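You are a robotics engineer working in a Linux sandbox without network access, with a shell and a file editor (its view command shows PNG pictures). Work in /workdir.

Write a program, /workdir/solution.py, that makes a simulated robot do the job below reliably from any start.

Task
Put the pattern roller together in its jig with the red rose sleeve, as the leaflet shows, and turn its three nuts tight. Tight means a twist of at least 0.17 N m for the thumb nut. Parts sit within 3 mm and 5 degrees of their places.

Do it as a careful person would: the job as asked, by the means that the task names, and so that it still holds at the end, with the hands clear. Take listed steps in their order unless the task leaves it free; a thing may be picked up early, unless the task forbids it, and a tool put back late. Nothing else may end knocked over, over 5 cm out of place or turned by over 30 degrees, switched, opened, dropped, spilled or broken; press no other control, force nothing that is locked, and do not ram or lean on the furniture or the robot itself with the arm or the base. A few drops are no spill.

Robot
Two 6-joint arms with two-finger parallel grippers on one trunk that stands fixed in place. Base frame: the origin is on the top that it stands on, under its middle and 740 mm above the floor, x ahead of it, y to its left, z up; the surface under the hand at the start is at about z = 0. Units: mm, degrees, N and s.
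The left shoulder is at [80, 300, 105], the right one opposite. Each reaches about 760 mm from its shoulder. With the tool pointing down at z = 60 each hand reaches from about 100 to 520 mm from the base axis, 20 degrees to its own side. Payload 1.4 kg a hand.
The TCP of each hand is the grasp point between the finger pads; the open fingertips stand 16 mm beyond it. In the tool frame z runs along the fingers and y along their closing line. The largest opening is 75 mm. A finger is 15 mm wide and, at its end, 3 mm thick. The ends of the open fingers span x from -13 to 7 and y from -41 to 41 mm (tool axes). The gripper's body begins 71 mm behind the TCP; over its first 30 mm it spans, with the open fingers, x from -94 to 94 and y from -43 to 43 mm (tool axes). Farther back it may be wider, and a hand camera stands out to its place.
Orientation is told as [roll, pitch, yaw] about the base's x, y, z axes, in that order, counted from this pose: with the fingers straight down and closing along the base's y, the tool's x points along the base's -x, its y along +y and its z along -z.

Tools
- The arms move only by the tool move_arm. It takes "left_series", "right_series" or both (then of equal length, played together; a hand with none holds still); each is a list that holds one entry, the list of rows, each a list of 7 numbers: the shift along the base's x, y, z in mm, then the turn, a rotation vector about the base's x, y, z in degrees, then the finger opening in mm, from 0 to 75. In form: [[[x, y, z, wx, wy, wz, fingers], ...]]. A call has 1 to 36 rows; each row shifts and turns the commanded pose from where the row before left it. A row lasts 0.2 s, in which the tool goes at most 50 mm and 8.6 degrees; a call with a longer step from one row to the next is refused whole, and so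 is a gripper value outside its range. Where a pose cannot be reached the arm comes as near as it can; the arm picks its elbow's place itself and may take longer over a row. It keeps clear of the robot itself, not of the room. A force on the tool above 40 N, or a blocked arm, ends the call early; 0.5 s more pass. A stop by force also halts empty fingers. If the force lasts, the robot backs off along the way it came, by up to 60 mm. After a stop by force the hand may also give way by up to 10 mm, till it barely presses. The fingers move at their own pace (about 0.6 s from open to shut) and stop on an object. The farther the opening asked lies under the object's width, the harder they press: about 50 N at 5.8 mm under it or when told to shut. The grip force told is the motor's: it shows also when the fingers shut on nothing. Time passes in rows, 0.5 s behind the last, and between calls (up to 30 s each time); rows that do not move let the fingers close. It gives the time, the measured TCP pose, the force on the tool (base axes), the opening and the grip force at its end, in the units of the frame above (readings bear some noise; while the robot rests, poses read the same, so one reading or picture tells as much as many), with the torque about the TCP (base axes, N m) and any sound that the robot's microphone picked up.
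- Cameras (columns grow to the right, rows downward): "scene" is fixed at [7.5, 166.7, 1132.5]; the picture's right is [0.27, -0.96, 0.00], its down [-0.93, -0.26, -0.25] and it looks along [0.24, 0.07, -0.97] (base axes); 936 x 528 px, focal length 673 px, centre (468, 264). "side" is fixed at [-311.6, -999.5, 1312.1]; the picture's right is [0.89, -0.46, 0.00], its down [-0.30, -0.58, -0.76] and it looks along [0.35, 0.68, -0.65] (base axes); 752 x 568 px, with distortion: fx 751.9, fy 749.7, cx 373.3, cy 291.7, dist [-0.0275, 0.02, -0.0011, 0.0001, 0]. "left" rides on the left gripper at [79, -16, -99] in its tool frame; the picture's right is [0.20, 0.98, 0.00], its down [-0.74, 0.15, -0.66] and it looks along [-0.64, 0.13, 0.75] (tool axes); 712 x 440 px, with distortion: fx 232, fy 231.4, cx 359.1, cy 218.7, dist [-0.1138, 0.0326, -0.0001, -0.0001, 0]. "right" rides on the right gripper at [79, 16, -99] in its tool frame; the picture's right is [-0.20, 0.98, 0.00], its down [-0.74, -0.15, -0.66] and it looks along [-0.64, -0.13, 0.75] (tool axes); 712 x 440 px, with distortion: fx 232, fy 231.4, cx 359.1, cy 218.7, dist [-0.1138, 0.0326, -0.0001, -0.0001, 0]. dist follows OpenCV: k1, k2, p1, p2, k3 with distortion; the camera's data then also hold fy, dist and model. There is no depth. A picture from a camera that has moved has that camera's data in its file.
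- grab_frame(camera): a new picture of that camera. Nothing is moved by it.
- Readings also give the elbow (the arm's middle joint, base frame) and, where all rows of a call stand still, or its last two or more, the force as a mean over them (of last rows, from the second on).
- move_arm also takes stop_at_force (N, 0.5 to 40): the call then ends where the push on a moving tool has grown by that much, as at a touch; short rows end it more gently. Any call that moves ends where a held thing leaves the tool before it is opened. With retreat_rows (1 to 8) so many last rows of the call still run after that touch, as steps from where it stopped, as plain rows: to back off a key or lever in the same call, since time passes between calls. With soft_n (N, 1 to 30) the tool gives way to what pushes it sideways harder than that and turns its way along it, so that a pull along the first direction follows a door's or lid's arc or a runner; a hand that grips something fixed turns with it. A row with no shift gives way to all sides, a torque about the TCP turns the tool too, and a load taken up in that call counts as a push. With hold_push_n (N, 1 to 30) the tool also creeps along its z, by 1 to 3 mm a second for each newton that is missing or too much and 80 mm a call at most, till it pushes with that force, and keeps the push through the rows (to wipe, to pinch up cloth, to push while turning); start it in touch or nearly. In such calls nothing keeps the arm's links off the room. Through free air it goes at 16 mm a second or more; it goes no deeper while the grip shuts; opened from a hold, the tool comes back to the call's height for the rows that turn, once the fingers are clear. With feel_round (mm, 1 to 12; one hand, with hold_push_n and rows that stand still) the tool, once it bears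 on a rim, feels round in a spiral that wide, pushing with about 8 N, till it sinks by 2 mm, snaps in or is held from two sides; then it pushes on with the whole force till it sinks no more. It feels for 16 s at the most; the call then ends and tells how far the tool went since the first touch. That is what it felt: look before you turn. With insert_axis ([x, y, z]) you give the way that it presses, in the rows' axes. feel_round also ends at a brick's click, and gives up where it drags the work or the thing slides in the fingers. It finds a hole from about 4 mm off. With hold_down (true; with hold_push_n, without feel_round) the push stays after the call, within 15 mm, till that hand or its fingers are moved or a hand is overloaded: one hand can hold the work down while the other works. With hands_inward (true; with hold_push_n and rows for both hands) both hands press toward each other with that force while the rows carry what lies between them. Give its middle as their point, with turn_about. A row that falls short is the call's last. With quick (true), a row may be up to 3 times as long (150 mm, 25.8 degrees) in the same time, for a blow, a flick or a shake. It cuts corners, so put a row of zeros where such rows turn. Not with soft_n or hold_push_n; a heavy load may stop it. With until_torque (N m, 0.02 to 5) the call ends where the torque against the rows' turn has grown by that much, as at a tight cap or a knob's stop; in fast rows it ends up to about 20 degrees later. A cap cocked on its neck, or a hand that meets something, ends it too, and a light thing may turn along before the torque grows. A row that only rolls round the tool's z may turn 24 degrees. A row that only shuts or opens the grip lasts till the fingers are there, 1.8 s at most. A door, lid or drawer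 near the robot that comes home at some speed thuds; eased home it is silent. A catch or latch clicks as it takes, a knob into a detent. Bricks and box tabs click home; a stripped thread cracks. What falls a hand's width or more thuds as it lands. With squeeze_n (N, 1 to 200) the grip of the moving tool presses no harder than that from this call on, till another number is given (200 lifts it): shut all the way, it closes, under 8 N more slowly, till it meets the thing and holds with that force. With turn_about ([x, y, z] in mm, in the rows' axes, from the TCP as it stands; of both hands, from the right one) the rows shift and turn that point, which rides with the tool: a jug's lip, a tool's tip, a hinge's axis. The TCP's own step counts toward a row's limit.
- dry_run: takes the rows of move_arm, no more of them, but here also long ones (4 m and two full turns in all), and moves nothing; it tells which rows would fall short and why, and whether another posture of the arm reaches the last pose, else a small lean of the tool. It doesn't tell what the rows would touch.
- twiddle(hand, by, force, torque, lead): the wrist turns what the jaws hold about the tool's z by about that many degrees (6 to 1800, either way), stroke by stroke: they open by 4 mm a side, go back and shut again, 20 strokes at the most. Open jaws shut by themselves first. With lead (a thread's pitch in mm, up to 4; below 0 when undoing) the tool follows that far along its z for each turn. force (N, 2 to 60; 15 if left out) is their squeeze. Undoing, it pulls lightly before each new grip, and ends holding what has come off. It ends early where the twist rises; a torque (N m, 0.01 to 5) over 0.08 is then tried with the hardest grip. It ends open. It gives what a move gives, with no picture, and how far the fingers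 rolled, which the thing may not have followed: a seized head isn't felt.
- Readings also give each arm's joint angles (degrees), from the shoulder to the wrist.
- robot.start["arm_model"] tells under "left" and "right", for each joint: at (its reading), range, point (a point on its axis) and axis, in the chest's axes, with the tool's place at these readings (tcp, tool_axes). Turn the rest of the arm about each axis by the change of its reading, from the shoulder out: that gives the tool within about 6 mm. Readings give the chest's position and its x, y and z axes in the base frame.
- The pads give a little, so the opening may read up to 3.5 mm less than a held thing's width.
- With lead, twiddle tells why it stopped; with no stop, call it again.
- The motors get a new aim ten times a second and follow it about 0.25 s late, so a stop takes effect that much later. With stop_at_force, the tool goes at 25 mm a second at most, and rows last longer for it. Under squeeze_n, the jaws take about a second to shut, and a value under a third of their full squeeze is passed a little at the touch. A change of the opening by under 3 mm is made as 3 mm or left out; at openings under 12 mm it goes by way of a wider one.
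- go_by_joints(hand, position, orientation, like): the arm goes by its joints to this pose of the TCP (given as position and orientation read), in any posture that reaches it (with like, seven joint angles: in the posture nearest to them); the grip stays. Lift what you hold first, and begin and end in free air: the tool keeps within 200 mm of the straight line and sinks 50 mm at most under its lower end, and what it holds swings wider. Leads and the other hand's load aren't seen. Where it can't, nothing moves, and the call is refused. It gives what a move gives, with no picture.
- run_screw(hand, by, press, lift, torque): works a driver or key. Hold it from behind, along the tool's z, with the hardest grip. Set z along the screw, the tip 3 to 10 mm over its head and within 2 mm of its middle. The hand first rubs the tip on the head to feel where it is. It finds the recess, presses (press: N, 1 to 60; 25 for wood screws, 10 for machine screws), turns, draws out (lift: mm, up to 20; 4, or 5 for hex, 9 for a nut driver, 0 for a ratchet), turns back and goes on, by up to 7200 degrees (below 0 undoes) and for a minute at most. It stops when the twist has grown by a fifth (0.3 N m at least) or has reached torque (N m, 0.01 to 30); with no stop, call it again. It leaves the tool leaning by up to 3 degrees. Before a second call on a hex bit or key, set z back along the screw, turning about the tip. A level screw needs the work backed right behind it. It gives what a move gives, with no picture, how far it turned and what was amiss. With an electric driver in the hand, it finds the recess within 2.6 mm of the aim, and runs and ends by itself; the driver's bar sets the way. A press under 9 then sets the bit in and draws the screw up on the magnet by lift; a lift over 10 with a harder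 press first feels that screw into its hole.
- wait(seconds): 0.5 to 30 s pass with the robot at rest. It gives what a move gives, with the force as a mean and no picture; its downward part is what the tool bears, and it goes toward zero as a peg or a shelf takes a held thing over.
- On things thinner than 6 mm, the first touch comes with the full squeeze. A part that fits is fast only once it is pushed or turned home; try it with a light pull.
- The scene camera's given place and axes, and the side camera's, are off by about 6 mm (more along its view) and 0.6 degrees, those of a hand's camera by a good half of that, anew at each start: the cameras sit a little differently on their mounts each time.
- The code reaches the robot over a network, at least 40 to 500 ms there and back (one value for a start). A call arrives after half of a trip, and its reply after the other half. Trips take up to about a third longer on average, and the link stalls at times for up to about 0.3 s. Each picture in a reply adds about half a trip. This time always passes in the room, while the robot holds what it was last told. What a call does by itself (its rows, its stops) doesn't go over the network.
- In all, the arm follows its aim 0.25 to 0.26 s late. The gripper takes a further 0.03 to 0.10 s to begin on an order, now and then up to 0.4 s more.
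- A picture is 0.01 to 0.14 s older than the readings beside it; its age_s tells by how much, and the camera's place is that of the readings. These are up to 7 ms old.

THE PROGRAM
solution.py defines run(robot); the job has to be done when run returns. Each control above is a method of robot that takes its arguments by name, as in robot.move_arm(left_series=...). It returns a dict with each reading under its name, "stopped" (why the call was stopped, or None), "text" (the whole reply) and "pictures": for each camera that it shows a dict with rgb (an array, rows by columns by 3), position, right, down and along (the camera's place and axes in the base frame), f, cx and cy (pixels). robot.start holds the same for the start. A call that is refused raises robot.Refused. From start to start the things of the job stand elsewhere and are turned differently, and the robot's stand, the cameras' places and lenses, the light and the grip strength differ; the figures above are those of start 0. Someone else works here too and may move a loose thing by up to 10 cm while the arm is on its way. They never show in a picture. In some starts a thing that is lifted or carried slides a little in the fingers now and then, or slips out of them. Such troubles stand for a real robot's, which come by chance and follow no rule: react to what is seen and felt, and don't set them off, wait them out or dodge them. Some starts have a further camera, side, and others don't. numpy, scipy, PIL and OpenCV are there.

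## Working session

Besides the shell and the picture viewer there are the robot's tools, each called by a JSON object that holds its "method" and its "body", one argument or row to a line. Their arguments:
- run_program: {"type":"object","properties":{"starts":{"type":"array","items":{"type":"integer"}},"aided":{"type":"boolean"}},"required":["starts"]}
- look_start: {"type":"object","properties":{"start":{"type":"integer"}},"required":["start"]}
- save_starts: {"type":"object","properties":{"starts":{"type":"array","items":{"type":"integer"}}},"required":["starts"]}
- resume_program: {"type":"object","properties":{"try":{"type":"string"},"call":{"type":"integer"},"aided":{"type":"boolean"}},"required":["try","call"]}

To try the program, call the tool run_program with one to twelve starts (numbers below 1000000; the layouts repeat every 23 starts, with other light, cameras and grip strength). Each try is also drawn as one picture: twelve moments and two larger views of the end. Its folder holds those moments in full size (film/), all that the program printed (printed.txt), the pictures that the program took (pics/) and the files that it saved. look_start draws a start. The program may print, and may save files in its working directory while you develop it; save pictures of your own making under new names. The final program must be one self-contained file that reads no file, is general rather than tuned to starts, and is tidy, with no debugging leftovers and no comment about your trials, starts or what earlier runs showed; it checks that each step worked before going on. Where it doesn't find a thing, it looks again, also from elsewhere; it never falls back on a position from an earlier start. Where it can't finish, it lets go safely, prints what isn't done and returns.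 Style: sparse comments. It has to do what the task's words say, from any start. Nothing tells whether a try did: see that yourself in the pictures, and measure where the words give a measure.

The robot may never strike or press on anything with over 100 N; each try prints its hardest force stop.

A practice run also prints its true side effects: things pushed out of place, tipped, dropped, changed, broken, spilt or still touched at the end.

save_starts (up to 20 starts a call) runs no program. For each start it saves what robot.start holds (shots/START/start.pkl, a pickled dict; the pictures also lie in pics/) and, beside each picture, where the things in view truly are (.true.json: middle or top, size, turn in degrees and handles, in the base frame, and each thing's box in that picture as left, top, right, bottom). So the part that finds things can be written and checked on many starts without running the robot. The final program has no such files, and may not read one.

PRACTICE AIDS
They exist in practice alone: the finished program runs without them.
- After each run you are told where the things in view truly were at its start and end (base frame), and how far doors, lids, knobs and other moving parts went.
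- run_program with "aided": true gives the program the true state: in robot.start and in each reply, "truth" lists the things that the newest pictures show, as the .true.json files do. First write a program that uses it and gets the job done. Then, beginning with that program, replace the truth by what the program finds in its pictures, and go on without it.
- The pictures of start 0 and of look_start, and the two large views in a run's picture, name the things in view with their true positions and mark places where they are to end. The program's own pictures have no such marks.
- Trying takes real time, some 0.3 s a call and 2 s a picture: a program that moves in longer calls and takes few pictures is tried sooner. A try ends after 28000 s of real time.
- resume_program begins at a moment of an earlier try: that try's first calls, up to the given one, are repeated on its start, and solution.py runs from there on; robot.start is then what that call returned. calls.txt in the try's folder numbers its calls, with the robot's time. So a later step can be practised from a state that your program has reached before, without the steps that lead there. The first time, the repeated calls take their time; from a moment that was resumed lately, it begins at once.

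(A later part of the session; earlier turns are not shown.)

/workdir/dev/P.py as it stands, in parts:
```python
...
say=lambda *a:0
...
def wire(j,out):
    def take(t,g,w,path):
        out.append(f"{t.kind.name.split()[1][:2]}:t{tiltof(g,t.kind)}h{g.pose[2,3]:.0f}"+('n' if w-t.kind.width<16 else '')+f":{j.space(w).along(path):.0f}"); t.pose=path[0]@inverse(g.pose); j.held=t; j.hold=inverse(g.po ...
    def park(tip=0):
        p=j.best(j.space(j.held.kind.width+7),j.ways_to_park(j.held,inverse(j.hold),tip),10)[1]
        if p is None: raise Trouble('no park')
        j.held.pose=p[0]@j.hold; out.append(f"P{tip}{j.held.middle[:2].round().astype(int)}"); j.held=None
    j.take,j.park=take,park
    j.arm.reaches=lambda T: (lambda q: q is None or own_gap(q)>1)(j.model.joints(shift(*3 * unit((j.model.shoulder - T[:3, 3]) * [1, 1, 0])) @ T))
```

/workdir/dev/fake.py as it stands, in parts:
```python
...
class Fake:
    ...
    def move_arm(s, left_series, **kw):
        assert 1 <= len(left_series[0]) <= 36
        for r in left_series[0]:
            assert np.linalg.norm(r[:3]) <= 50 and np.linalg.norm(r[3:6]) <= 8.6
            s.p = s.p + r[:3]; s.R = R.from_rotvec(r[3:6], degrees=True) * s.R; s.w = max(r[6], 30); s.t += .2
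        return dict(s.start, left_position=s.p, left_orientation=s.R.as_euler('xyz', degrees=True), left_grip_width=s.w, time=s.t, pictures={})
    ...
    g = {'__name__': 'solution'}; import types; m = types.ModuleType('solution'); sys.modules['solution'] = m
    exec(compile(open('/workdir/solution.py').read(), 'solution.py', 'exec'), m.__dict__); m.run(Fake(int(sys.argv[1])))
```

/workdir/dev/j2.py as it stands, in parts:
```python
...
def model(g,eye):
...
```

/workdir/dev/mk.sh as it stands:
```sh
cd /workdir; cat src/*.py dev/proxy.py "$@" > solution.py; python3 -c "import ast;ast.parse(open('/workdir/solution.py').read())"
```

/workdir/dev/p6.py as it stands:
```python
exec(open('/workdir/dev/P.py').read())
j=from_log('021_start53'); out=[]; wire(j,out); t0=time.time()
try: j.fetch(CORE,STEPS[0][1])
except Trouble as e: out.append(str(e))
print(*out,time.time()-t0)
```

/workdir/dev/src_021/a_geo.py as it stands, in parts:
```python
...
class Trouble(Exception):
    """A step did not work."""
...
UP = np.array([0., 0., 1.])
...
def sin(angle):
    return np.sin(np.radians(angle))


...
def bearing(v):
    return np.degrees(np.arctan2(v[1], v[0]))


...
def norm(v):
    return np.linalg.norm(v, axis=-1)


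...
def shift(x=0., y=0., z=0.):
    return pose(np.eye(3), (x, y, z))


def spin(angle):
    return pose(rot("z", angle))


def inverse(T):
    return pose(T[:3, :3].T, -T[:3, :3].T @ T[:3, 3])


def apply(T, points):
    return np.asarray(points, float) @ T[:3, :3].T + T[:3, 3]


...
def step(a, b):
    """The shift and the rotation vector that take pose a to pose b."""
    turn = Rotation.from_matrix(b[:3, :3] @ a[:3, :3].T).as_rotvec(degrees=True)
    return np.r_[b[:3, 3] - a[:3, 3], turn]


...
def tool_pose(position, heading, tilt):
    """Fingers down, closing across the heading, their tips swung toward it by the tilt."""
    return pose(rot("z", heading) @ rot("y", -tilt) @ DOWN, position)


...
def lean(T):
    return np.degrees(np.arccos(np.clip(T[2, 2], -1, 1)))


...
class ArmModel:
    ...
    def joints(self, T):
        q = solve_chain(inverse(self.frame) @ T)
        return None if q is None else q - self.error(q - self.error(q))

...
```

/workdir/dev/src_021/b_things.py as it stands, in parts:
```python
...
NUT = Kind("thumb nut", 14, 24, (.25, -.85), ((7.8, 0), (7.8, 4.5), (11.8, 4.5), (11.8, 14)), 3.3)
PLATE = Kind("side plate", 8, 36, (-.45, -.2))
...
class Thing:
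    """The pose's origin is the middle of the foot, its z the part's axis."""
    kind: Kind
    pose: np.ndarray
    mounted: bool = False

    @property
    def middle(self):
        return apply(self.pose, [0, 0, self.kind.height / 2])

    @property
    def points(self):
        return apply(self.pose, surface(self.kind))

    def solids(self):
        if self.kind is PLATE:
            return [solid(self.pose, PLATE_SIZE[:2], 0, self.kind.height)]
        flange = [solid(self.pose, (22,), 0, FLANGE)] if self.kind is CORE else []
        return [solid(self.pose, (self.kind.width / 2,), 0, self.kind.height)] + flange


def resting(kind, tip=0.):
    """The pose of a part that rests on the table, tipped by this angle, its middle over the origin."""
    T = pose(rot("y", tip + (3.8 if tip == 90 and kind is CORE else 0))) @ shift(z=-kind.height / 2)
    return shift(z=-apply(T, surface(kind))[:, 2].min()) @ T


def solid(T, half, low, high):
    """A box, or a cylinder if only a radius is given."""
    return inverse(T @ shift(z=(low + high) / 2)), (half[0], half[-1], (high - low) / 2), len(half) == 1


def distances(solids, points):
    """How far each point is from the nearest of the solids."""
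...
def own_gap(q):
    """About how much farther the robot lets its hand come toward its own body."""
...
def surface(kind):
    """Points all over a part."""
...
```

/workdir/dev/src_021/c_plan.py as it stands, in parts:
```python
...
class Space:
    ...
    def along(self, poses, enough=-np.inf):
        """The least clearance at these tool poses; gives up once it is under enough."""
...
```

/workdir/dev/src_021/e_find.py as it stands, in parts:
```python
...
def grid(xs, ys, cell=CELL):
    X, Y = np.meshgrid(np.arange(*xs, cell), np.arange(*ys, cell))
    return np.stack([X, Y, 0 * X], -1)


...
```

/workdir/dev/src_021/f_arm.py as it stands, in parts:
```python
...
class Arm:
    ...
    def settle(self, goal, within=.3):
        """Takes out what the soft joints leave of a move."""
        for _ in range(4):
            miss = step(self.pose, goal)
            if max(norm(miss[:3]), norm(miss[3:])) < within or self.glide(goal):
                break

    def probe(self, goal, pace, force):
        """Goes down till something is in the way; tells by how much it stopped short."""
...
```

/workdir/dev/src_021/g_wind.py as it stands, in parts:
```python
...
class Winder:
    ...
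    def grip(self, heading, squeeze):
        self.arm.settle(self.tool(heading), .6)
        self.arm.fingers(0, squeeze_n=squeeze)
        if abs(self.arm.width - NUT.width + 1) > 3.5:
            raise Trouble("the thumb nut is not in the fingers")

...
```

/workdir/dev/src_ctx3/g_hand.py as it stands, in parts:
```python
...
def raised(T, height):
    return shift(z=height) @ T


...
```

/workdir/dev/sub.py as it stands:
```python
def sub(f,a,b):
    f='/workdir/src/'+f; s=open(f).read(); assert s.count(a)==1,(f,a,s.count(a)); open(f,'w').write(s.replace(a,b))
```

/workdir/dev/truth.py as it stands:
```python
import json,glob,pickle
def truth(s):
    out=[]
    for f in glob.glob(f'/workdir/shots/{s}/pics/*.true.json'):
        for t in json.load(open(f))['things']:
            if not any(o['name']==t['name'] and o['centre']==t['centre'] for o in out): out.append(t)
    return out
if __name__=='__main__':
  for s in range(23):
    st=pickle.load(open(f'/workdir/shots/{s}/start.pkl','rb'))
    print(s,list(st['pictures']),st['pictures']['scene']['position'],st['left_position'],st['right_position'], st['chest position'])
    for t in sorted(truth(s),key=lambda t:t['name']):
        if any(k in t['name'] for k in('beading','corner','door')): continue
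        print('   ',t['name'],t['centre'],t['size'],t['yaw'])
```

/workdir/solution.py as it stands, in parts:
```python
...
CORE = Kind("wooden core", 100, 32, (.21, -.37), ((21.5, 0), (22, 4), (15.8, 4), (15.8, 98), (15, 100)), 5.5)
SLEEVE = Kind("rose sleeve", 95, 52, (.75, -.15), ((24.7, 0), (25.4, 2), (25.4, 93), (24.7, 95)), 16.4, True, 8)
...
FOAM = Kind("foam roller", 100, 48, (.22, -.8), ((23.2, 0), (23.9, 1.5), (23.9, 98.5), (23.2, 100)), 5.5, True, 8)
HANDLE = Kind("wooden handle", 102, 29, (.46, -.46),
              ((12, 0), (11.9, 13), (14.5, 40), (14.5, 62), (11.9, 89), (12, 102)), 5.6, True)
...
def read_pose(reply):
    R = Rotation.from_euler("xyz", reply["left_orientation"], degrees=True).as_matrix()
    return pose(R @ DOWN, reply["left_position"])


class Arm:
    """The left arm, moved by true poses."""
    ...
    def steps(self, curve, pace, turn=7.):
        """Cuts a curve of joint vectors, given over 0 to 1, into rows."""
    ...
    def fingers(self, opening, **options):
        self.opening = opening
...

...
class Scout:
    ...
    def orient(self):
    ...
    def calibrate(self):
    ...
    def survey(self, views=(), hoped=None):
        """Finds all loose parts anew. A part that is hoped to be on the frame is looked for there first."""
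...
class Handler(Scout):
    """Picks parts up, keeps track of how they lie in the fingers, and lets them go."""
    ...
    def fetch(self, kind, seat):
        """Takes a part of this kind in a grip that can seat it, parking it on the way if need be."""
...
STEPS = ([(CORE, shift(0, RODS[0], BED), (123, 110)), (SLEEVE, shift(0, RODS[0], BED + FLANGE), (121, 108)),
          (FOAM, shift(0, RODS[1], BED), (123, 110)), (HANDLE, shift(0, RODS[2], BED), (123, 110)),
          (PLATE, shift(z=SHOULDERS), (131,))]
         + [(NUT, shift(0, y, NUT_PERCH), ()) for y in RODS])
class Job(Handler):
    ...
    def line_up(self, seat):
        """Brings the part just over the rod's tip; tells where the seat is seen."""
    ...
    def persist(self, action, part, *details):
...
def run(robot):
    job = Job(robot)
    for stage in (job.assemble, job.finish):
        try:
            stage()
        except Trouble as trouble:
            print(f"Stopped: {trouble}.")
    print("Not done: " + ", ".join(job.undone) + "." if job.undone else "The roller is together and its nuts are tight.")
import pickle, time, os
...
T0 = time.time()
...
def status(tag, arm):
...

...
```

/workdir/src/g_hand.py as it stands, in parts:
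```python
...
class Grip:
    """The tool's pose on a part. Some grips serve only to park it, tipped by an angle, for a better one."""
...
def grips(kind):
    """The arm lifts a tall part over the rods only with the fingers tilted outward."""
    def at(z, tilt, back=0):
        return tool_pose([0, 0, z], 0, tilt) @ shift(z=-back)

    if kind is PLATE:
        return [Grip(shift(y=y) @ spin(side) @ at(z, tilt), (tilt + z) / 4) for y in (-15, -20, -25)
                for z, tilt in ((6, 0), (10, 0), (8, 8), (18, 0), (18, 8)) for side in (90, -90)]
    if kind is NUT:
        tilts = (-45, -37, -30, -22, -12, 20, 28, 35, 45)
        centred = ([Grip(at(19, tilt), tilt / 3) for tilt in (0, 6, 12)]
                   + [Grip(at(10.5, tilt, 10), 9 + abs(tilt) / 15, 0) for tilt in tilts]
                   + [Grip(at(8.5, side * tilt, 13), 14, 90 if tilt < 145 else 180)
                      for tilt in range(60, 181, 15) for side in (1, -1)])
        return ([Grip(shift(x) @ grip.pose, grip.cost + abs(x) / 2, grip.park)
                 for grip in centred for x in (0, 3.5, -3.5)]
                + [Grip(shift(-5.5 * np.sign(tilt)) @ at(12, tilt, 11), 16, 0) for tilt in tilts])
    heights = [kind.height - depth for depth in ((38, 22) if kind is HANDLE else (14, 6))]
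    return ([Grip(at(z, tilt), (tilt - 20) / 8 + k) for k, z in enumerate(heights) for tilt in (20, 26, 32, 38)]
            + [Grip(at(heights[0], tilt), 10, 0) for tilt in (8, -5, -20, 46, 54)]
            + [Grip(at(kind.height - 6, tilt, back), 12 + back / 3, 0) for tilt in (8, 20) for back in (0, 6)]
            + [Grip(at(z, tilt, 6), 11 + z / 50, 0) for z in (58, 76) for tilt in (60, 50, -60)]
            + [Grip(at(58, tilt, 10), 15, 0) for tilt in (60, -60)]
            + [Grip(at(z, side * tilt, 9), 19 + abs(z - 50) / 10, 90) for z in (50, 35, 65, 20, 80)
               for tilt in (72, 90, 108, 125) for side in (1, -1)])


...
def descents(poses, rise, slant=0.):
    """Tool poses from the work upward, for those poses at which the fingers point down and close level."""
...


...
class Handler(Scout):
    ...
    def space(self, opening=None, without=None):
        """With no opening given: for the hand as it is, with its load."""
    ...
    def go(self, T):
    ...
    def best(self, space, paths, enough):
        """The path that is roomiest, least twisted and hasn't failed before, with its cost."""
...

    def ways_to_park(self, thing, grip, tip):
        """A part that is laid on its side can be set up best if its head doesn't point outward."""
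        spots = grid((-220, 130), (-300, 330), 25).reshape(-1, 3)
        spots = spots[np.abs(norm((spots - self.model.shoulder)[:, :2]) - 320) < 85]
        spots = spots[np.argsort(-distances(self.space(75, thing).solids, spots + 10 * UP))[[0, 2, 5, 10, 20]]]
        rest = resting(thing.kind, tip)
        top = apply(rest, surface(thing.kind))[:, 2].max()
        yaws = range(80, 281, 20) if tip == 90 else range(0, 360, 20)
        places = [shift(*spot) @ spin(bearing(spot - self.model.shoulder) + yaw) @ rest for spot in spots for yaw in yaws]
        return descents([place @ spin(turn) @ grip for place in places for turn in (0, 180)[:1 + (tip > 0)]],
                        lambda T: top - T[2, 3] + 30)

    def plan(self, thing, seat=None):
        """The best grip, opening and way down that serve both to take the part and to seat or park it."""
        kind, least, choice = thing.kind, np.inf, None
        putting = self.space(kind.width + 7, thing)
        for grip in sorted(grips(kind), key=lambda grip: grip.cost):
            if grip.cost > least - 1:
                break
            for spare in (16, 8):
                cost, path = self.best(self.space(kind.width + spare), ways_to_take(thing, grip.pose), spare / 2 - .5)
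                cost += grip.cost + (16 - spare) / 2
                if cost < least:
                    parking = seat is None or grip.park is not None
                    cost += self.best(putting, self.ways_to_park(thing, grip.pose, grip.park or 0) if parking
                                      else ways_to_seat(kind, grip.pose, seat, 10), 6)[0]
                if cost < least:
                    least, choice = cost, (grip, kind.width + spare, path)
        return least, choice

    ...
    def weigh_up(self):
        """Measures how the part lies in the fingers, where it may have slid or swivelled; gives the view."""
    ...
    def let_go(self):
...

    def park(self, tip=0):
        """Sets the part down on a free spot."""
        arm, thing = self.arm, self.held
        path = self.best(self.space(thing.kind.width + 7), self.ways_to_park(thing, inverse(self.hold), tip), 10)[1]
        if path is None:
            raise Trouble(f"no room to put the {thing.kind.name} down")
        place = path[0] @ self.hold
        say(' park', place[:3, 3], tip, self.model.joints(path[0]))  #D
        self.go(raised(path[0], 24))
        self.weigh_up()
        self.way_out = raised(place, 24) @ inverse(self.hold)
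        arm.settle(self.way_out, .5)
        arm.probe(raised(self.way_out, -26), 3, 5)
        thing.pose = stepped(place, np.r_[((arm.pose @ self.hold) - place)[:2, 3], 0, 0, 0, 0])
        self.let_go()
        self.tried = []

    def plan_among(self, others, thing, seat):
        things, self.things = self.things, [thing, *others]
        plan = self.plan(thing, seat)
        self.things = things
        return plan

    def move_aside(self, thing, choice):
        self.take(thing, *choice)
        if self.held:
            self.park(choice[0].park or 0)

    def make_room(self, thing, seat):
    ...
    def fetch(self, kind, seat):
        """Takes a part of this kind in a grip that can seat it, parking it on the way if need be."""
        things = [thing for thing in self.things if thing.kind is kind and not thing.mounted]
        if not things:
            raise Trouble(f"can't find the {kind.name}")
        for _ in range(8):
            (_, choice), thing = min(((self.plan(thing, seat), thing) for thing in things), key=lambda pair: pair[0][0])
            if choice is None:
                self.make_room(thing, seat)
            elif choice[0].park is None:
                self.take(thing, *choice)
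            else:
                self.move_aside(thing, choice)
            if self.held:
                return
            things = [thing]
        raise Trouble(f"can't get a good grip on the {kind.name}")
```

```bash
cd /workdir/dev; python3 - <<'E'
from sub import sub
sub('b_things.py','''    mounted: bool = False

''','''    mounted: bool = False
    parked: bool = False

''')
sub('g_hand.py','''        return tool_pose([0, 0, z], 0, tilt) @ shift(z=-back)

    if kind is PLATE:
        return [Grip(shift(y=y) @ spin(side) @ at(z, tilt), (tilt + z) / 4) for y in (-15, -20, -25)
                for z, tilt in ((6, 0), (10, 0), (8, 8), (18, 0), (18, 8)) for side in (90, -90)]
''','''        return tool_pose([0, 0, z], 0, tilt) @ shift(z=-back)

    def by_corner(z, tilt):
        return shift(-np.sign(tilt)) @ at(z, tilt, 16) @ shift(.5 - 7.5 * np.sign(sin(2 * tilt)))

    if kind is PLATE:
        return ([Grip(shift(y=y) @ spin(side) @ at(z, tilt), (tilt + z) / 4) for y in (-15, -20, -25)
                 for z, tilt in ((6, 0), (10, 0), (8, 8), (18, 0), (18, 8)) for side in (90, -90)]
                + [Grip(shift(y=y) @ spin(side) @ at(z, tilt), 14 + abs(y) / 10, 0) for y in (0, -30, 30, -60, 60)
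                   for z, tilt in ((18, 0), (20, 25), (20, -25)) for side in (90, -90)])
''')
sub('g_hand.py','''                   + [Grip(at(10.5, tilt, 10), 9 + abs(tilt) / 15, 0) for tilt in tilts]
                   + [Grip(at(8.5, side * tilt, 13), 14, 90 if tilt < 145 else 180)
                      for tilt in range(60, 181, 15) for side in (1, -1)])
''','''                   + [Grip(at(10.5, tilt, 10), 9 + abs(tilt) / 15, 0) for tilt in tilts])
''')
sub('g_hand.py','''                + [Grip(shift(-5.5 * np.sign(tilt)) @ at(12, tilt, 11), 16, 0) for tilt in tilts])
''','''                + [Grip(shift(-5.5 * np.sign(tilt)) @ at(12, tilt, 11), 16, 0) for tilt in tilts]
                + [Grip(by_corner(2.5, tilt), 12, 0) for tilt in (45, 52, -45, -50)]
                + [Grip(by_corner(12, tilt), 20, 90) for tilt in (-135, -140, 142, 146)]
                + [Grip(at(9, side * tilt, 11), 22, 90) for tilt in (70, 90, 110) for side in (1, -1)]
                + [Grip(at(-4, 180), 28, 180)]
                + [Grip(by_corner(12, side * tilt), 29, 180) for tilt in (165, 152, 140) for side in (1, -1)])
''')
s=open('/workdir/src/g_hand.py').read()
a=s.index('    def ways_to_park'); b=s.index('    def plan(self')
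s=s[:a]+'''    def ways_to_park(self, thing, grip, tip):
        """A nut may be let go a little short of the turn; it falls the rest of the way."""
        kind = thing.kind
        spots = grid((-220, 130), (-300, 330), 25).reshape(-1, 3)
        spots = spots[np.abs(norm((spots - self.model.shoulder)[:, :2]) - 320) < 85]
        spots = spots[np.argsort(-distances(self.space(75, thing).solids, spots + 10 * UP))[[0, 2, 5, 10, 20]]]
        angles = (tip, tip + 10) if kind is NUT and abs(grip[0, 2]) > .6 else (tip,)
        rests = [resting(kind, angle) @ spin(turn) for angle in angles for turn in (0, 180)[:1 + (angle > 0)]]
        top = apply(rests[0], surface(kind))[:, 2].max()
        return descents([shift(*spot) @ spin(yaw) @ rest @ grip for spot in spots for yaw in range(0, 360, 20)
                         for rest in rests], lambda T: top - T[2, 3] + 30)

'''+s[b:]
a=s.index('    def park(self'); b=s.index('    def plan_among')
s=s[:a]+'''    def find_spot(self, tip, seat):
        """The tool's pose that parks the part where the next grip will be easy."""
        kind, options = self.held.kind, []
        paths = self.ways_to_park(self.held, inverse(self.hold), tip)
        for _ in range(25):
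            cost, path = self.best(self.space(kind.width + 7), paths, 10)
            if path is None:
                break
            onward = self.plan(Thing(kind, settled(kind, path[0] @ self.hold, tip), parked=True), seat)[0]
            options.append((min(cost + onward, cost + 100), path[0]))
            if onward < (17 if kind is not NUT or not tip else 28):
                break
            paths = [other for other in paths if norm(step(other[0], path[0])) > 25]
        if not options:
            raise Trouble(f"no room to put the {kind.name} down")
        return min(options, key=lambda option: option[0])[1]

    def park(self, tip=0, seat=None):
        """Sets the part down on a free spot."""
        arm, thing = self.arm, self.held
        goal = self.find_spot(tip, seat)
        place = goal @ self.hold
        say(' park', place[:3, 3], tip, round(lean(place)), self.model.joints(goal))  #D
        self.go(raised(goal, 24))
        self.weigh_up()
        self.way_out = raised(place, 24) @ inverse(self.hold)
        arm.settle(self.way_out, .5)
        arm.probe(raised(self.way_out, -26), 3, 5)
        thing.pose, thing.parked = settled(thing.kind, arm.pose @ self.hold, tip), True
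        self.let_go()
        self.tried = []

'''+s[b:]
open('/workdir/src/g_hand.py','w').write(s)
sub('g_hand.py','''            if grip.cost > least - 1:
                break
''','''            if grip.cost > least - 1:
                break
            if thing.parked and grip.park is not None and grip.park > lean(thing.pose) - 45:
                continue
''')
sub('g_hand.py','''    def move_aside(self, thing, choice):
        self.take(thing, *choice)
        if self.held:
            self.park(choice[0].park or 0)
''','''    def move_aside(self, thing, choice, seat=None):
        self.take(thing, *choice)
        if self.held:
            self.park(choice[0].park or 0, seat)
''')
sub('g_hand.py','''                self.move_aside(thing, choice)
''','''                self.move_aside(thing, choice, seat)
''')
sub('b_things.py','''def solid(T, half, low, high):''','''def settled(kind, T, tip):
    """The pose in which a part comes to rest that is let go near the table, about this far tipped."""
    x, y, _ = apply(T, [0, 0, kind.height / 2])
    return shift(x, y) @ spin(bearing(T[:, 2 if tip else 0])) @ resting(kind, tip)


def solid(T, half, low, high):''')
s=open('/workdir/dev/P.py').read()
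a=s.index('    def park(tip=0):\n        p=j.best'); b=s.index('    j.take,j.park=take,park\n    j.arm.reaches=lambda T: (lambda q: q is None or own_gap(q)>1)(j.model.joints(shift')
s=s[:a]+'''    def park(tip=0,seat=None):
        g=j.find_spot(tip,seat); l=lean(g@j.hold); r=j.space(j.held.kind.width+7).along([g])
        j.held.pose=settled(j.held.kind,g@j.hold,tip); j.held.parked=True; out.append(f"P{l:.0f}{j.held.middle[:2].round().astype(int)}:{r:.0f}"); j.held=None
'''+s[b:]
open('/workdir/dev/P.py','w').write(s)
E
cd /workdir; python3 dev/p6.py; (timeout 200 python3 dev/mc.py 1 100 > /tmp/mc1.txt 2>&1 &) ; timeout 200 python3 dev/mc.py 2 100 > /tmp/mc2.txt 2>&1; sleep 5; cat /tmp/mc1.txt /tmp/mc2.txt | grep -v 'tip0.* ok nu:t[06]h\|ok .*cpu0' | cut -c1-200; cat /tmp/mc1.txt /tmp/mc2.txt | wc -l
```

```text
co:t125h30:8 P94[-145  175]:31 co:t60h61:8 P0[-170  150]:10 co:t20h86:8 1.2345917224884033
L7 k5 nut [103  28   7] tip180 r365 a-123 ok nu:t-140h-5:6 P100[-170  175]:10 nu:t-45h18:8 P10[-145  150]:7 nu:t6h19:7 cpu2
L3 k2 roller [-194  238   24] tip90 r346 a-123 ok ro:t60h61:8 P0[-220  175]:14 ro:t32h86:8 cpu1
L17 k0 core [-101   32   19] tip90 r210 a-38 ok co:t108h47:8 P94[-195  150]:31 co:t60h61:8 P0[-220  200]:33 co:t20h86:8 cpu1
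L6 k2 roller [ 88 187  24] tip90 r363 a174 ok ro:t-60h79:6 P0[-70 300]:10 ro:t26h86:8 cpu1
L13 k2 roller [-37 276  24] tip90 r288 a24 ok ro:t-60h61:8 P0[-120  300]:16 ro:t26h86:8 cpu1
L15 k4 plate [ -50 -193    4] tip0 r258 a-138 FAIL no way to grip the side plate pl:t25h20:8 P0[-170  225]:8 cpu3
L12 k5 nut [-101 -257    7] tip180 r227 a-8 ok nu:t-135h-4:6 P100[-195  125]:13 nu:t-45h18:8 P10[-195  125]:7 nu:t0h19:8 cpu1
L16 k0 core [-166  -16   19] tip90 r167 a19 ok co:t72h53:8 P94[-170   75]:28 co:t60h61:8 P0[-220  150]:48 co:t20h86:8 cpu1
L18 k5 nut [-280 -152    7] tip0 r54 a106 FAIL no way to grip the thumb nut cpu3
L9 k2 roller [ 73 183  24] tip90 r348 a142 ok ro:t90h50:7 P90[-70 275]:12 ro:t-60h61:8 P0[-70 300]:10 ro:t20h86:8 cpu1
L15 k2 roller [98 60 24] tip90 r380 a50 ok ro:t-90h50:6 P90[-95 250]:31 ro:t-60h61:8 P0[-95 250]:11 ro:t32h86:8 cpu2
L15 k6 nut [  20 -255    7] tip180 r351 a-85 ok nu:t-135h-4:6 P100[-195  175]:13 nu:t52h18:8 P10[-145  225]:12 nu:t0h19:8 cpu1
L15 k7 nut [  49 -158    7] tip180 r332 a95 ok nu:t-140h-5:6 P100[-195  175]:10 nu:t-45h18:8 P10[-195  175]:7 nu:t0h19:8 cpu1
L8 k0 core [-105  -99   19] tip90 r167 a-73 ok co:t108h47:8 P94[-170  175]:12 co:t60h61:8 P0[-170 -300]:18 co:t20h86:8 cpu1
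L4 k5 nut [-75 -77   7] tip180 r191 a-149 ok nu:t-135h-4:6 P100[-195  125]:13 nu:t52h18:8 P10[-195  225]:12 nu:t6h19:7 cpu2
L1 k7 nut [-160 -262    7] tip180 r236 a61 ok nu:t-135h-4:6 P100[-195  200]:13 nu:t52h18:8 P10[-70 225]:12 nu:t0h19:8 cpu1
L12 k5 nut [  47 -206    7] tip180 r329 a-34 ok nu:t-135h-4:6 P100[-195  125]:13 nu:t-45h18:8 P10[-195  125]:7 nu:t6h19:7 cpu2
L13 k7 nut [-89 -26  12] tip90 r216 a152 ok nu:t-50h19:8 P10[-145 -200]:12 nu:t6h19:7 cpu1
L21 k1 sleeve [-186  108   25] tip90 r79 a-120 FAIL no way to grip the rose sleeve cpu1
L12 k2 roller [-106  -33   24] tip90 r173 a178 FAIL no way to grip the foam roller cpu1
L0 k2 roller [-74 268  24] tip90 r371 a48 ok ro:t60h61:8 P0[-70 225]:51 ro:t38h86:8 cpu1
L8 k2 roller [116 196  24] tip90 r454 a-123 ok ro:t60h61:8 P0[-95 250]:25 ro:t32h86:8 cpu1
L15 k5 nut [-211  -29    7] tip0 r58 a-22 FAIL no way to grip the thumb nut cpu3
L12 k6 nut [ -12 -156    7] tip180 r259 a-21 ok nu:t-135h-4:6 P100[-220  150]:13 nu:t-45h18:8 P10[-195  125]:7 nu:t0h19:8 cpu1
L14 k0 core [ 13 251  19] tip90 r447 a34 ok co:t125h15:4 P94[-220  150]:34 co:t60h61:8 P0[-220  175]:38 co:t20h86:8 cpu1
L13 k3 handle [137  89  15] tip90 r402 a169 ok ha:t-90h65:7 P90[-70 275]:17 ha:t-60h61:7 P0[-45 200]:12 ha:t20h64:8 cpu1
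L3 k5 nut [-125   33    7] tip180 r193 a-153 ok nu:t142h-6:6 P100[-195  125]:9 nu:t52h18:8 P10[-195  225]:12 nu:t0h19:8 cpu3
L4 k1 sleeve [ 27 168  25] tip90 r397 a-161 ok sl:t-72h83:2 P90[-70 250]:22 sl:t-60h61:8 P0[-70 250]:7 sl:t20h81:8 cpu1
L14 k0 core [-73 259  19] tip90 r407 a66 ok co:t108h47:8 P94[-220  150]:31 co:t60h61:8 P0[-220  175]:27 co:t20h86:8 cpu1
L1 k5 nut [-101  -97   12] tip90 r171 a-146 ok nu:t-70h13:8 P90[-70 225]:14 nu:t-45h18:8 P10[-195  175]:7 nu:t0h19:8 cpu1
L0 k2 roller [-124  234   24] tip90 r318 a-160 ok ro:t-60h61:8 P0[-195  175]:31 ro:t32h86:8 cpu1
L18 k2 roller [ -7 180  24] tip90 r381 a-120 ok ro:t108h77:8 P90[-195  175]:45 ro:t-60h61:8 P0[-195  175]:31 ro:t26h86:8 cpu1
L4 k5 nut [  10 -265    7] tip180 r321 a-122 ok nu:t-135h-4:6 P100[-195  125]:13 nu:t-45h18:8 P10[-195  125]:7 nu:t0h19:8 cpu1
L15 k0 core [ 88 208  19] tip90 r437 a7 ok co:t125h30:4 P94[-170  225]:31 co:t60h61:8 P0[-170  225]:39 co:t20h86:8 cpu1
L22 k6 nut [  -8 -167    7] tip180 r266 a-134 ok nu:t-135h-4:6 P100[-195  125]:13 nu:t-45h18:8 P10[-195  125]:7 nu:t0h19:8 cpu1
L0 k7 nut [-75  -6   7] tip180 r195 a-83 ok nu:t-135h-4:6 P100[-195  175]:13 nu:t52h18:8 P10[-145  225]:12 nu:t0h19:8 cpu1
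L9 k2 roller [ 18 181  24] tip90 r295 a68 ok ro:t90h35:8 P90[-70 275]:12 ro:t-60h61:8 P0[-70 300]:10 ro:t26h86:8 cpu1
L7 k3 handle [-142 -109   15] tip90 r84 a109 FAIL no way to grip the wooden handle cpu1
L20 k7 nut [  22 -288   12] tip90 r482 a24 ok nu:t110h5n:1 P100[-145 -200]:19 nu:t-50h19:8 P10[-145 -200]:12 nu:t0h19:8 cpu3
L1 k6 nut [-136 -219    7] tip180 r212 a-134 ok nu:t142h-6:6 P100[-195  200]:9 nu:t52h18:8 P10[-70 225]:12 nu:t6h19:7 cpu4
L15 k2 roller [122 -98  24] tip90 r390 a-155 ok ro:t125h60:6 P90[-220  200]:26 ro:t-60h61:8 P0[-220  200]:31 ro:t32h86:8 cpu1
L13 k0 core [-87 207  19] tip90 r208 a-177 ok ro:t20h86:8 P0[ -95 -175]:66 co:t-72h53:8 P94[-70 275]:30 co:t-60h61:8 P0[-120  325]:14 co:t26h86:8 cpu1
L4 k7 nut [136   4   7] tip180 r414 a97 ok nu:t-140h-5:6 P100[-195  125]:10 nu:t-45h18:8 P10[-195  125]:7 nu:t0h19:8 cpu1
L18 k5 nut [-212 -191   12] tip90 r106 a-62 FAIL no way to grip the thumb nut cpu0
L0 k6 nut [-72 -82   7] tip0 r196 a9 ok nu:t28h19:3 P0[-145  225]:6 nu:t0h19:8 cpu3
L4 k3 handle [ -99 -194   15] tip90 r191 a-119 ok ha:t-90h35:6 P90[-220  150]:23 ha:t-60h61:7 P0[-220  150]:31 ha:t20h64:8 cpu1
L15 k7 nut [125 -52   7] tip180 r390 a-48 ok nu:t-140h-5:6 P100[-195  175]:10 nu:t-45h18:8 P10[-195  175]:7 nu:t0h19:8 cpu1
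L8 k6 nut [  8 158   7] tip180 r343 a-141 ok nu:t142h-6:6 P100[-195  200]:9 nu:t52h18:3 P10[-70 225]:12 nu:t0h19:8 cpu3
L10 k0 core [-101 -119   19] tip90 r274 a37 ok co:t72h53:8 P94[-170 -150]:28 co:t60h61:5 P0[-45 325]:11 co:t26h86:8 cpu1
L7 k0 core [-105   95   19] tip90 r269 a-28 ok co:t90h50:8 P94[-145  175]:20 co:t60h61:8 P0[-170  150]:10 co:t20h86:8 cpu1
L15 k6 nut [   5 -196   12] tip90 r307 a-38 ok nu:t70h13:8 P90[-195  175]:13 nu:t52h18:8 P10[-70 225]:12 nu:t0h19:8 cpu2
L11 k6 nut [-210   -3   12] tip90 r116 a54 ok nu:t70h13:8 P90[-95 275]:13 nu:t52h18:8 P10[-70 275]:12 nu:t0h19:8 cpu1
L19 k7 nut [   8 -247    7] tip180 r310 a21 ok nu:t-135h-4:6 P100[-195  125]:13 nu:t52h18:8 P10[-195  225]:12 nu:t6h19:7 cpu2
L10 k0 core [-178  -75   19] tip90 r195 a66 ok co:t72h53:8 P94[-170 -150]:28 co:t60h61:5 P0[-45 325]:11 co:t26h86:8 cpu1
L11 k0 core [-88 180  19] tip90 r195 a-3 ok co:t108h47:8 P94[-170 -225]:20 co:t60h61:8 P0[-170 -275]:24 co:t20h86:8 cpu1
L11 k5 nut [ -20 -162   12] tip90 r359 a-109 ok nu:t52h18:8 P10[-45 275]:12 nu:t6h19:7 cpu1
L8 k0 core [-146  -63   19] tip90 r119 a11 ok co:t72h53:6 P94[-170 -300]:26 co:t60h63:8 P0[-170  175]:27 co:t20h86:8 cpu1
L19 k2 roller [-108   80   24] tip90 r239 a68 ok ro:t60h61:8 P0[-195  225]:61 ro:t32h86:8 cpu1
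L16 k5 nut [ -47 -171   12] tip90 r219 a-11 ok nu:t70h13:8 P90[-170   75]:13 nu:t52h18:8 P10[-195  200]:12 nu:t0h19:8 cpu2
L4 k0 core [ -61 -153   19] tip90 r211 a-35 ok co:t90h80:8 P94[ -20 -200]:28 co:t60h63:8 P0[ -20 -200]:16 co:t20h86:8 cpu1
L21 k6 nut [-100  -31    7] tip180 r211 a37 ok nu:t142h-6:6 P100[-70 275]:8 nu:t-50h19:8 P10[-95 275]:12 nu:t0h19:8 cpu3
L0 k2 roller [-74 219  24] tip90 r330 a80 ok ro:t60h61:8 P0[-70 225]:51 ro:t26h86:8 cpu1
L1 k6 nut [-240 -127    7] tip0 r81 a72 FAIL no way to grip the thumb nut cpu3
L15 k7 nut [131 -38   7] tip180 r396 a-92 ok nu:t-140h-5:6 P100[-195  175]:10 nu:t52h18:8 P10[-70 225]:12 nu:t0h19:8 cpu1
L3 k2 roller [-174  162   24] tip90 r277 a-101 ok ro:t50h62:8 P0[-220  175]:14 ro:t32h86:8 cpu1
L19 k7 nut [ -97 -117    7] tip180 r169 a53 ok nu:t142h-6:6 P100[-195  125]:9 nu:t52h18:8 P10[-195  225]:12 nu:t0h19:8 cpu3
L8 k6 nut [-182   26    7] tip180 r112 a106 ok nu:t152h-6:6 P180[-195  175]:6 nu:t142h-6:6 P100[-195  200]:9 nu:t52h18:8 P10[-145  225]:12 nu:t6h19:7 cpu5
L8 k5 nut [-137  102    7] tip180 r198 a-93 ok nu:t142h-6:6 P100[-170  225]:9 nu:t52h18:8 P10[-70 225]:12 nu:t0h19:8 cpu3
L22 k7 nut [-114 -159   12] tip90 r163 a40 ok nu:t90h9:8 P90[-195  125]:20 nu:t52h18:5 P10[-195  225]:12 nu:t0h19:8 cpu3
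L7 k5 nut [139  13   7] tip180 r389 a-10 ok nu:t-140h-5:6 P100[-170  175]:10 nu:t-45h18:8 P10[-145  150]:7 nu:t6h19:7 cpu2
L8 k2 roller [-105  191   24] tip90 r289 a23 ok ro:t-60h61:8 P0[-70 250]:15 ro:t38h86:8 cpu1
L21 k1 sleeve [-161   49   25] tip90 r115 a61 ok sl:t-90h20:6 P90[-95 275]:23 sl:t60h61:7 P0[-70 275]:37 sl:t20h81:8 cpu1
L22 k7 nut [-86 -43   7] tip180 r188 a-70 ok nu:t142h-6:6 P100[-195  225]:9 nu:t52h18:8 P10[-195  225]:12 nu:t0h19:8 cpu3
L13 k5 nut [-198  115    7] tip0 r69 a-13 ok nu:t-22h20:6 P0[-95 275]:6 nu:t0h19:8 cpu3
L1 k2 roller [119 153  24] tip90 r434 a62 ok ro:t-60h61:8 P0[-195  175]:31 ro:t26h86:8 cpu1
L6 k5 nut [  61 -135    7] tip180 r402 a-19 ok nu:t142h-6n:3 P100[-70 275]:8 nu:t52h18n:1 P10[-70 275]:12 nu:t6h19:7 cpu5
L10 k7 nut [ -1 141  12] tip90 r267 a154 ok nu:t-37h21:4 P10[-145 -200]:18 nu:t6h19:7 cpu1
L8 k3 handle [-291 -203   15] tip90 r155 a-29 FAIL no way to grip the wooden handle cpu1
L7 k6 nut [-191   63    7] tip180 r214 a37 ok nu:t142h-6:6 P100[-220  100]:9 nu:t52h18:8 P10[-195  150]:12 nu:t0h19:8 cpu3
L1 k2 roller [ 98 136  24] tip90 r407 a13 ok ro:t90h50:8 P90[-195  200]:51 ro:t-60h61:8 P0[-195  175]:31 ro:t32h86:8 cpu1
L13 k5 nut [-100  249    7] tip180 r222 a42 ok nu:t142h-6:6 P100[-120 -200]:9 nu:t-50h19:8 P10[-95 275]:12 nu:t0h19:8 cpu3
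L16 k7 nut [-114  -36    7] tip180 r189 a139 ok nu:t142h-6:6 P100[-195  200]:9 nu:t52h18:8 P10[-220  100]:12 nu:t0h19:8 cpu3
L12 k6 nut [ -69 -217    7] tip180 r228 a8 ok nu:t-135h-4:6 P100[-195  125]:13 nu:t52h18:8 P10[-195  225]:12 nu:t0h19:8 cpu1
L1 k0 core [ 97 139  19] tip90 r408 a15 ok co:t108h77:3 P94[-145  225]:25 co:t60h61:8 P0[-220  200]:12 co:t20h86:8 cpu1
L5 k6 nut [125 -45   7] tip180 r394 a128 ok nu:t-165h-5:6 P180[-220  150]:6 nu:t-135h-4:6 P100[-195  125]:13 nu:t52h18:8 P10[-195  225]:12 nu:t0h19:8 cpu2
L3 k7 nut [  62 -225    7] tip180 r350 a143 ok nu:t-135h-4:5 P100[-195  125]:13 nu:t-45h18:8 P10[-195  125]:7 nu:t0h19:8 cpu1
L7 k2 roller [-171  -66   24] tip90 r95 a91 FAIL no way to grip the foam roller cpu1
L12 k2 roller [-115   17   24] tip90 r190 a-16 ok ro:t90h35:8 P90[-220  150]:51 ro:t-60h61:8 P0[-220  150]:31 ro:t26h86:8 cpu1
L11 k5 nut [-198  -42    7] tip180 r157 a-114 ok nu:t-140h-5:6 P100[-95 275]:10 nu:t-50h19:0 P10[-95 275]:12 nu:t0h19:8 cpu2
L17 k2 roller [ 56 213  24] tip90 r449 a110 ok ro:t54h86n:2 P0[-220  150]:24 ro:t26h86:8 cpu1
L17 k7 nut [  26 -146    7] tip180 r294 a-57 ok nu:t142h-6:6 P100[-195  125]:9 nu:t52h18:8 P10[-195  225]:12 nu:t0h19:8 cpu3
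L3 k5 nut [-197  -66    7] tip0 r76 a-27 FAIL no way to grip the thumb nut cpu3
L19 k3 handle [-113 -118   15] tip90 r153 a-178 ok ha:t72h38:6 P90[-195  175]:16 ha:t-60h61:7 P0[-195  125]:31 ha:t20h64:8 cpu1
L22 k4 plate [95 92  4] tip0 r408 a-122 ok pl:t0h18:6 P0[-195  175]:6 pl:t8h18:4 cpu2
L9 k7 nut [  -5 -185   12] tip90 r386 a-59 ok nu:t90h9:3 P90[-145 -200]:20 nu:t-50h19:8 P10[-95 275]:12 nu:t6h19:7 cpu3
L18 k0 core [-202    9   19] tip90 r126 a114 ok ha:t20h64:8 P0[-220  175]:77 co:t-108h32:3 P94[-145  175]:23 co:t-60h79n:4 P0[-145  125]:13 co:t20h86:8 cpu1
L5 k5 nut [  76 -193    7] tip180 r354 a107 ok nu:t-140h-5:6 P100[-220  150]:10 nu:t52h18:8 P10[-195  225]:12 nu:t0h19:8 cpu1
L19 k2 roller [-241   63   24] tip90 r165 a3 ok ro:t72h53:8 P90[-220  150]:44 ro:t-60h61:8 P0[-220  150]:31 ro:t26h86:8 cpu1
L1 k2 roller [112  49  24] tip90 r389 a4 ok ro:t90h50:8 P90[-145  225]:51 ro:t-60h61:8 P0[-195  175]:31 ro:t38h86:8 cpu1
L22 k6 nut [  10 -263    7] tip180 r320 a163 ok nu:t-135h-4:6 P100[-195  125]:13 nu:t-45h18:8 P10[-195  125]:7 nu:t0h19:8 cpu1
L12 k7 nut [140 139   7] tip180 r470 a179 ok nu:t-140h-5:6 P100[-220  150]:10 nu:t52h18:8 P10[-195  225]:12 nu:t0h19:8 cpu1
L13 k5 nut [-114  107    7] tip180 r151 a-129 ok nu:t142h-6:6 P100[-120 -200]:9 nu:t-50h19:8 P10[-95 275]:12 nu:t0h19:8 cpu3
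L7 k6 nut [-168 -111    7] tip0 r61 a-40 FAIL no way to grip the thumb nut cpu3
L1 k2 roller [113 170  24] tip90 r437 a128 ok ro:t90h50:8 P90[-195  200]:51 ro:t-60h61:8 P0[-195  175]:31 ro:t26h86:8 cpu1
L11 k5 nut [   6 -227    7] tip180 r425 a160 ok nu:t-135h-4:6 P100[-95 275]:13 nu:t-50h19:0 P10[-95 275]:12 nu:t0h19:8 cpu2
L0 k3 handle [119  20  15] tip90 r390 a-50 ok ha:t-72h23:5 P90[-70 225]:17 ha:t-60h61:7 P0[-195  175]:31 ha:t20h64:8 cpu1
L8 k2 roller [-29 247  24] tip90 r379 a-104 ok ro:t90h50:8 P90[-70 250]:16 ro:t-60h61:8 P0[-120  225]:22 ro:t32h86:8 cpu1
L8 k4 plate [ 179 -131    4] tip0 r451 a-80 FAIL no way to grip the side plate cpu0
L7 k7 nut [-67   5   7] tip180 r214 a-174 ok nu:t-135h-4:6 P100[-220  100]:13 nu:t52h18:8 P10[-195  150]:12 nu:t0h19:8 cpu1
L2 k0 core [ 63 206  19] tip90 r449 a-26 ok sl:t20h81:8 P0[-220  150]:56 co:t125h30n:3 P94[-195  250]:14 co:t60h61:8 P0[-95 200]:16 co:t20h86:8 cpu1
258
```

```bash
cd /workdir; cat > dev/w1.py <<'E'
LIMIT = 1000
DROP = [0]
_swing = Arm.swing
def swing(a, route):
    if not DROP[0]: return _swing(a, route)
    k, DROP[0] = DROP[0], 0; rows = []
    for p, q in zip([a.q, *route], route): rows += a.steps(lambda k: p + k * (q - p), 24.) + [np.zeros(6)]
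    k = min(k, len(rows) - 3)
    a.reply = a.robot.move_arm(left_series=[[[*map(float, x), 0. if i < k else float(min(a.width + 14, 75))] for i, x in enumerate(rows[:k + 3])]])
    a.reading = read_pose(a.reply); a.fingers(0); status(' DROPPED', a)
    raise Trouble('dropped')
Arm.swing = swing
def assemble(s):
    s.orient(); s.survey(s.calibrate())
    rng = np.random.default_rng(int(abs(s.model.x[0]) * 1e5)); cyl = list(rng.permutation([CORE, SLEEVE, FOAM, HANDLE, PLATE]))
    for kind in (NUT, cyl[0], NUT, cyl[1], NUT):
        if time.time() - T0 > 620: break
        seat = [T for k, T, _ in STEPS if k is kind][0]; part = Thing(kind, seat, True); state = {}
        def action(part):
            if not state:
                if not s.held: s.fetch(kind, seat)
                state['others'] = [t.middle for t in s.things if t.kind is kind and t is not s.held]
                DROP[0] = int(rng.integers(3, 7)); s.line_up(seat)
            if not s.held:
                others = [t for t in s.things if t.kind is kind and any(norm(t.middle - m) < 8 for m in state['others'])]
                for t in others: t.mounted = True
                try: s.fetch(kind, seat)
                finally:
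                    for t in others: t.mounted = False
            say('REGAINED', kind.name, s.true(s.held), 'setbacks', s.setbacks); s.park(0, seat)
        def limited(part):
            if s.setbacks > 3: raise GiveUp()
            action(part)
        try: s.persist(limited, part)
        except GiveUp: say('LOST', kind.name); s.held = None
class GiveUp(Exception): pass
Job.assemble = assemble
def true(s, thing=None):
    name = thing.kind.name if thing else NUT.name; at = thing.middle if thing else s.centre
    r = [(np.array(t['centre']) - JIG[0], t['yaw'], t['tilt']) for t in s.arm.robot.truth or [] if t['name'] == name]
    if thing and thing.mounted and thing not in s.things: return ' '.join('T{} {:.0f} {:.0f}'.format(*x) for x in r)
    return 'T{} {:.0f} {:.0f}'.format(*min(r, key=lambda t: norm(t[0] - at))) if r else ''
Handler.true = true
E
sh dev/mk.sh dev/w0.py dev/w1.py; python3 - <<'E'
import re
s=open('/workdir/solution.py').read()
s=s.replace('''    print("Not done: " + ", ".join(job.undone) + "." if job.undone else "The roller is together and its nuts are tight.")''','')
open('/workdir/solution.py','w').write(s)
E
cd /tmp/fk; rm -f out.txt; timeout 100 python3 /workdir/dev/fake.py 0 90; tail -2 out.txt | cut -c1-100
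```

```text
Stopped: can't find the jig.
 jig [140. 504.  17.] 49 0.1 [145.  502.5  -3.6]
END ['wooden core on the frame', 'rose sleeve on the frame', 'foam roller on the frame', 'wooden han
```

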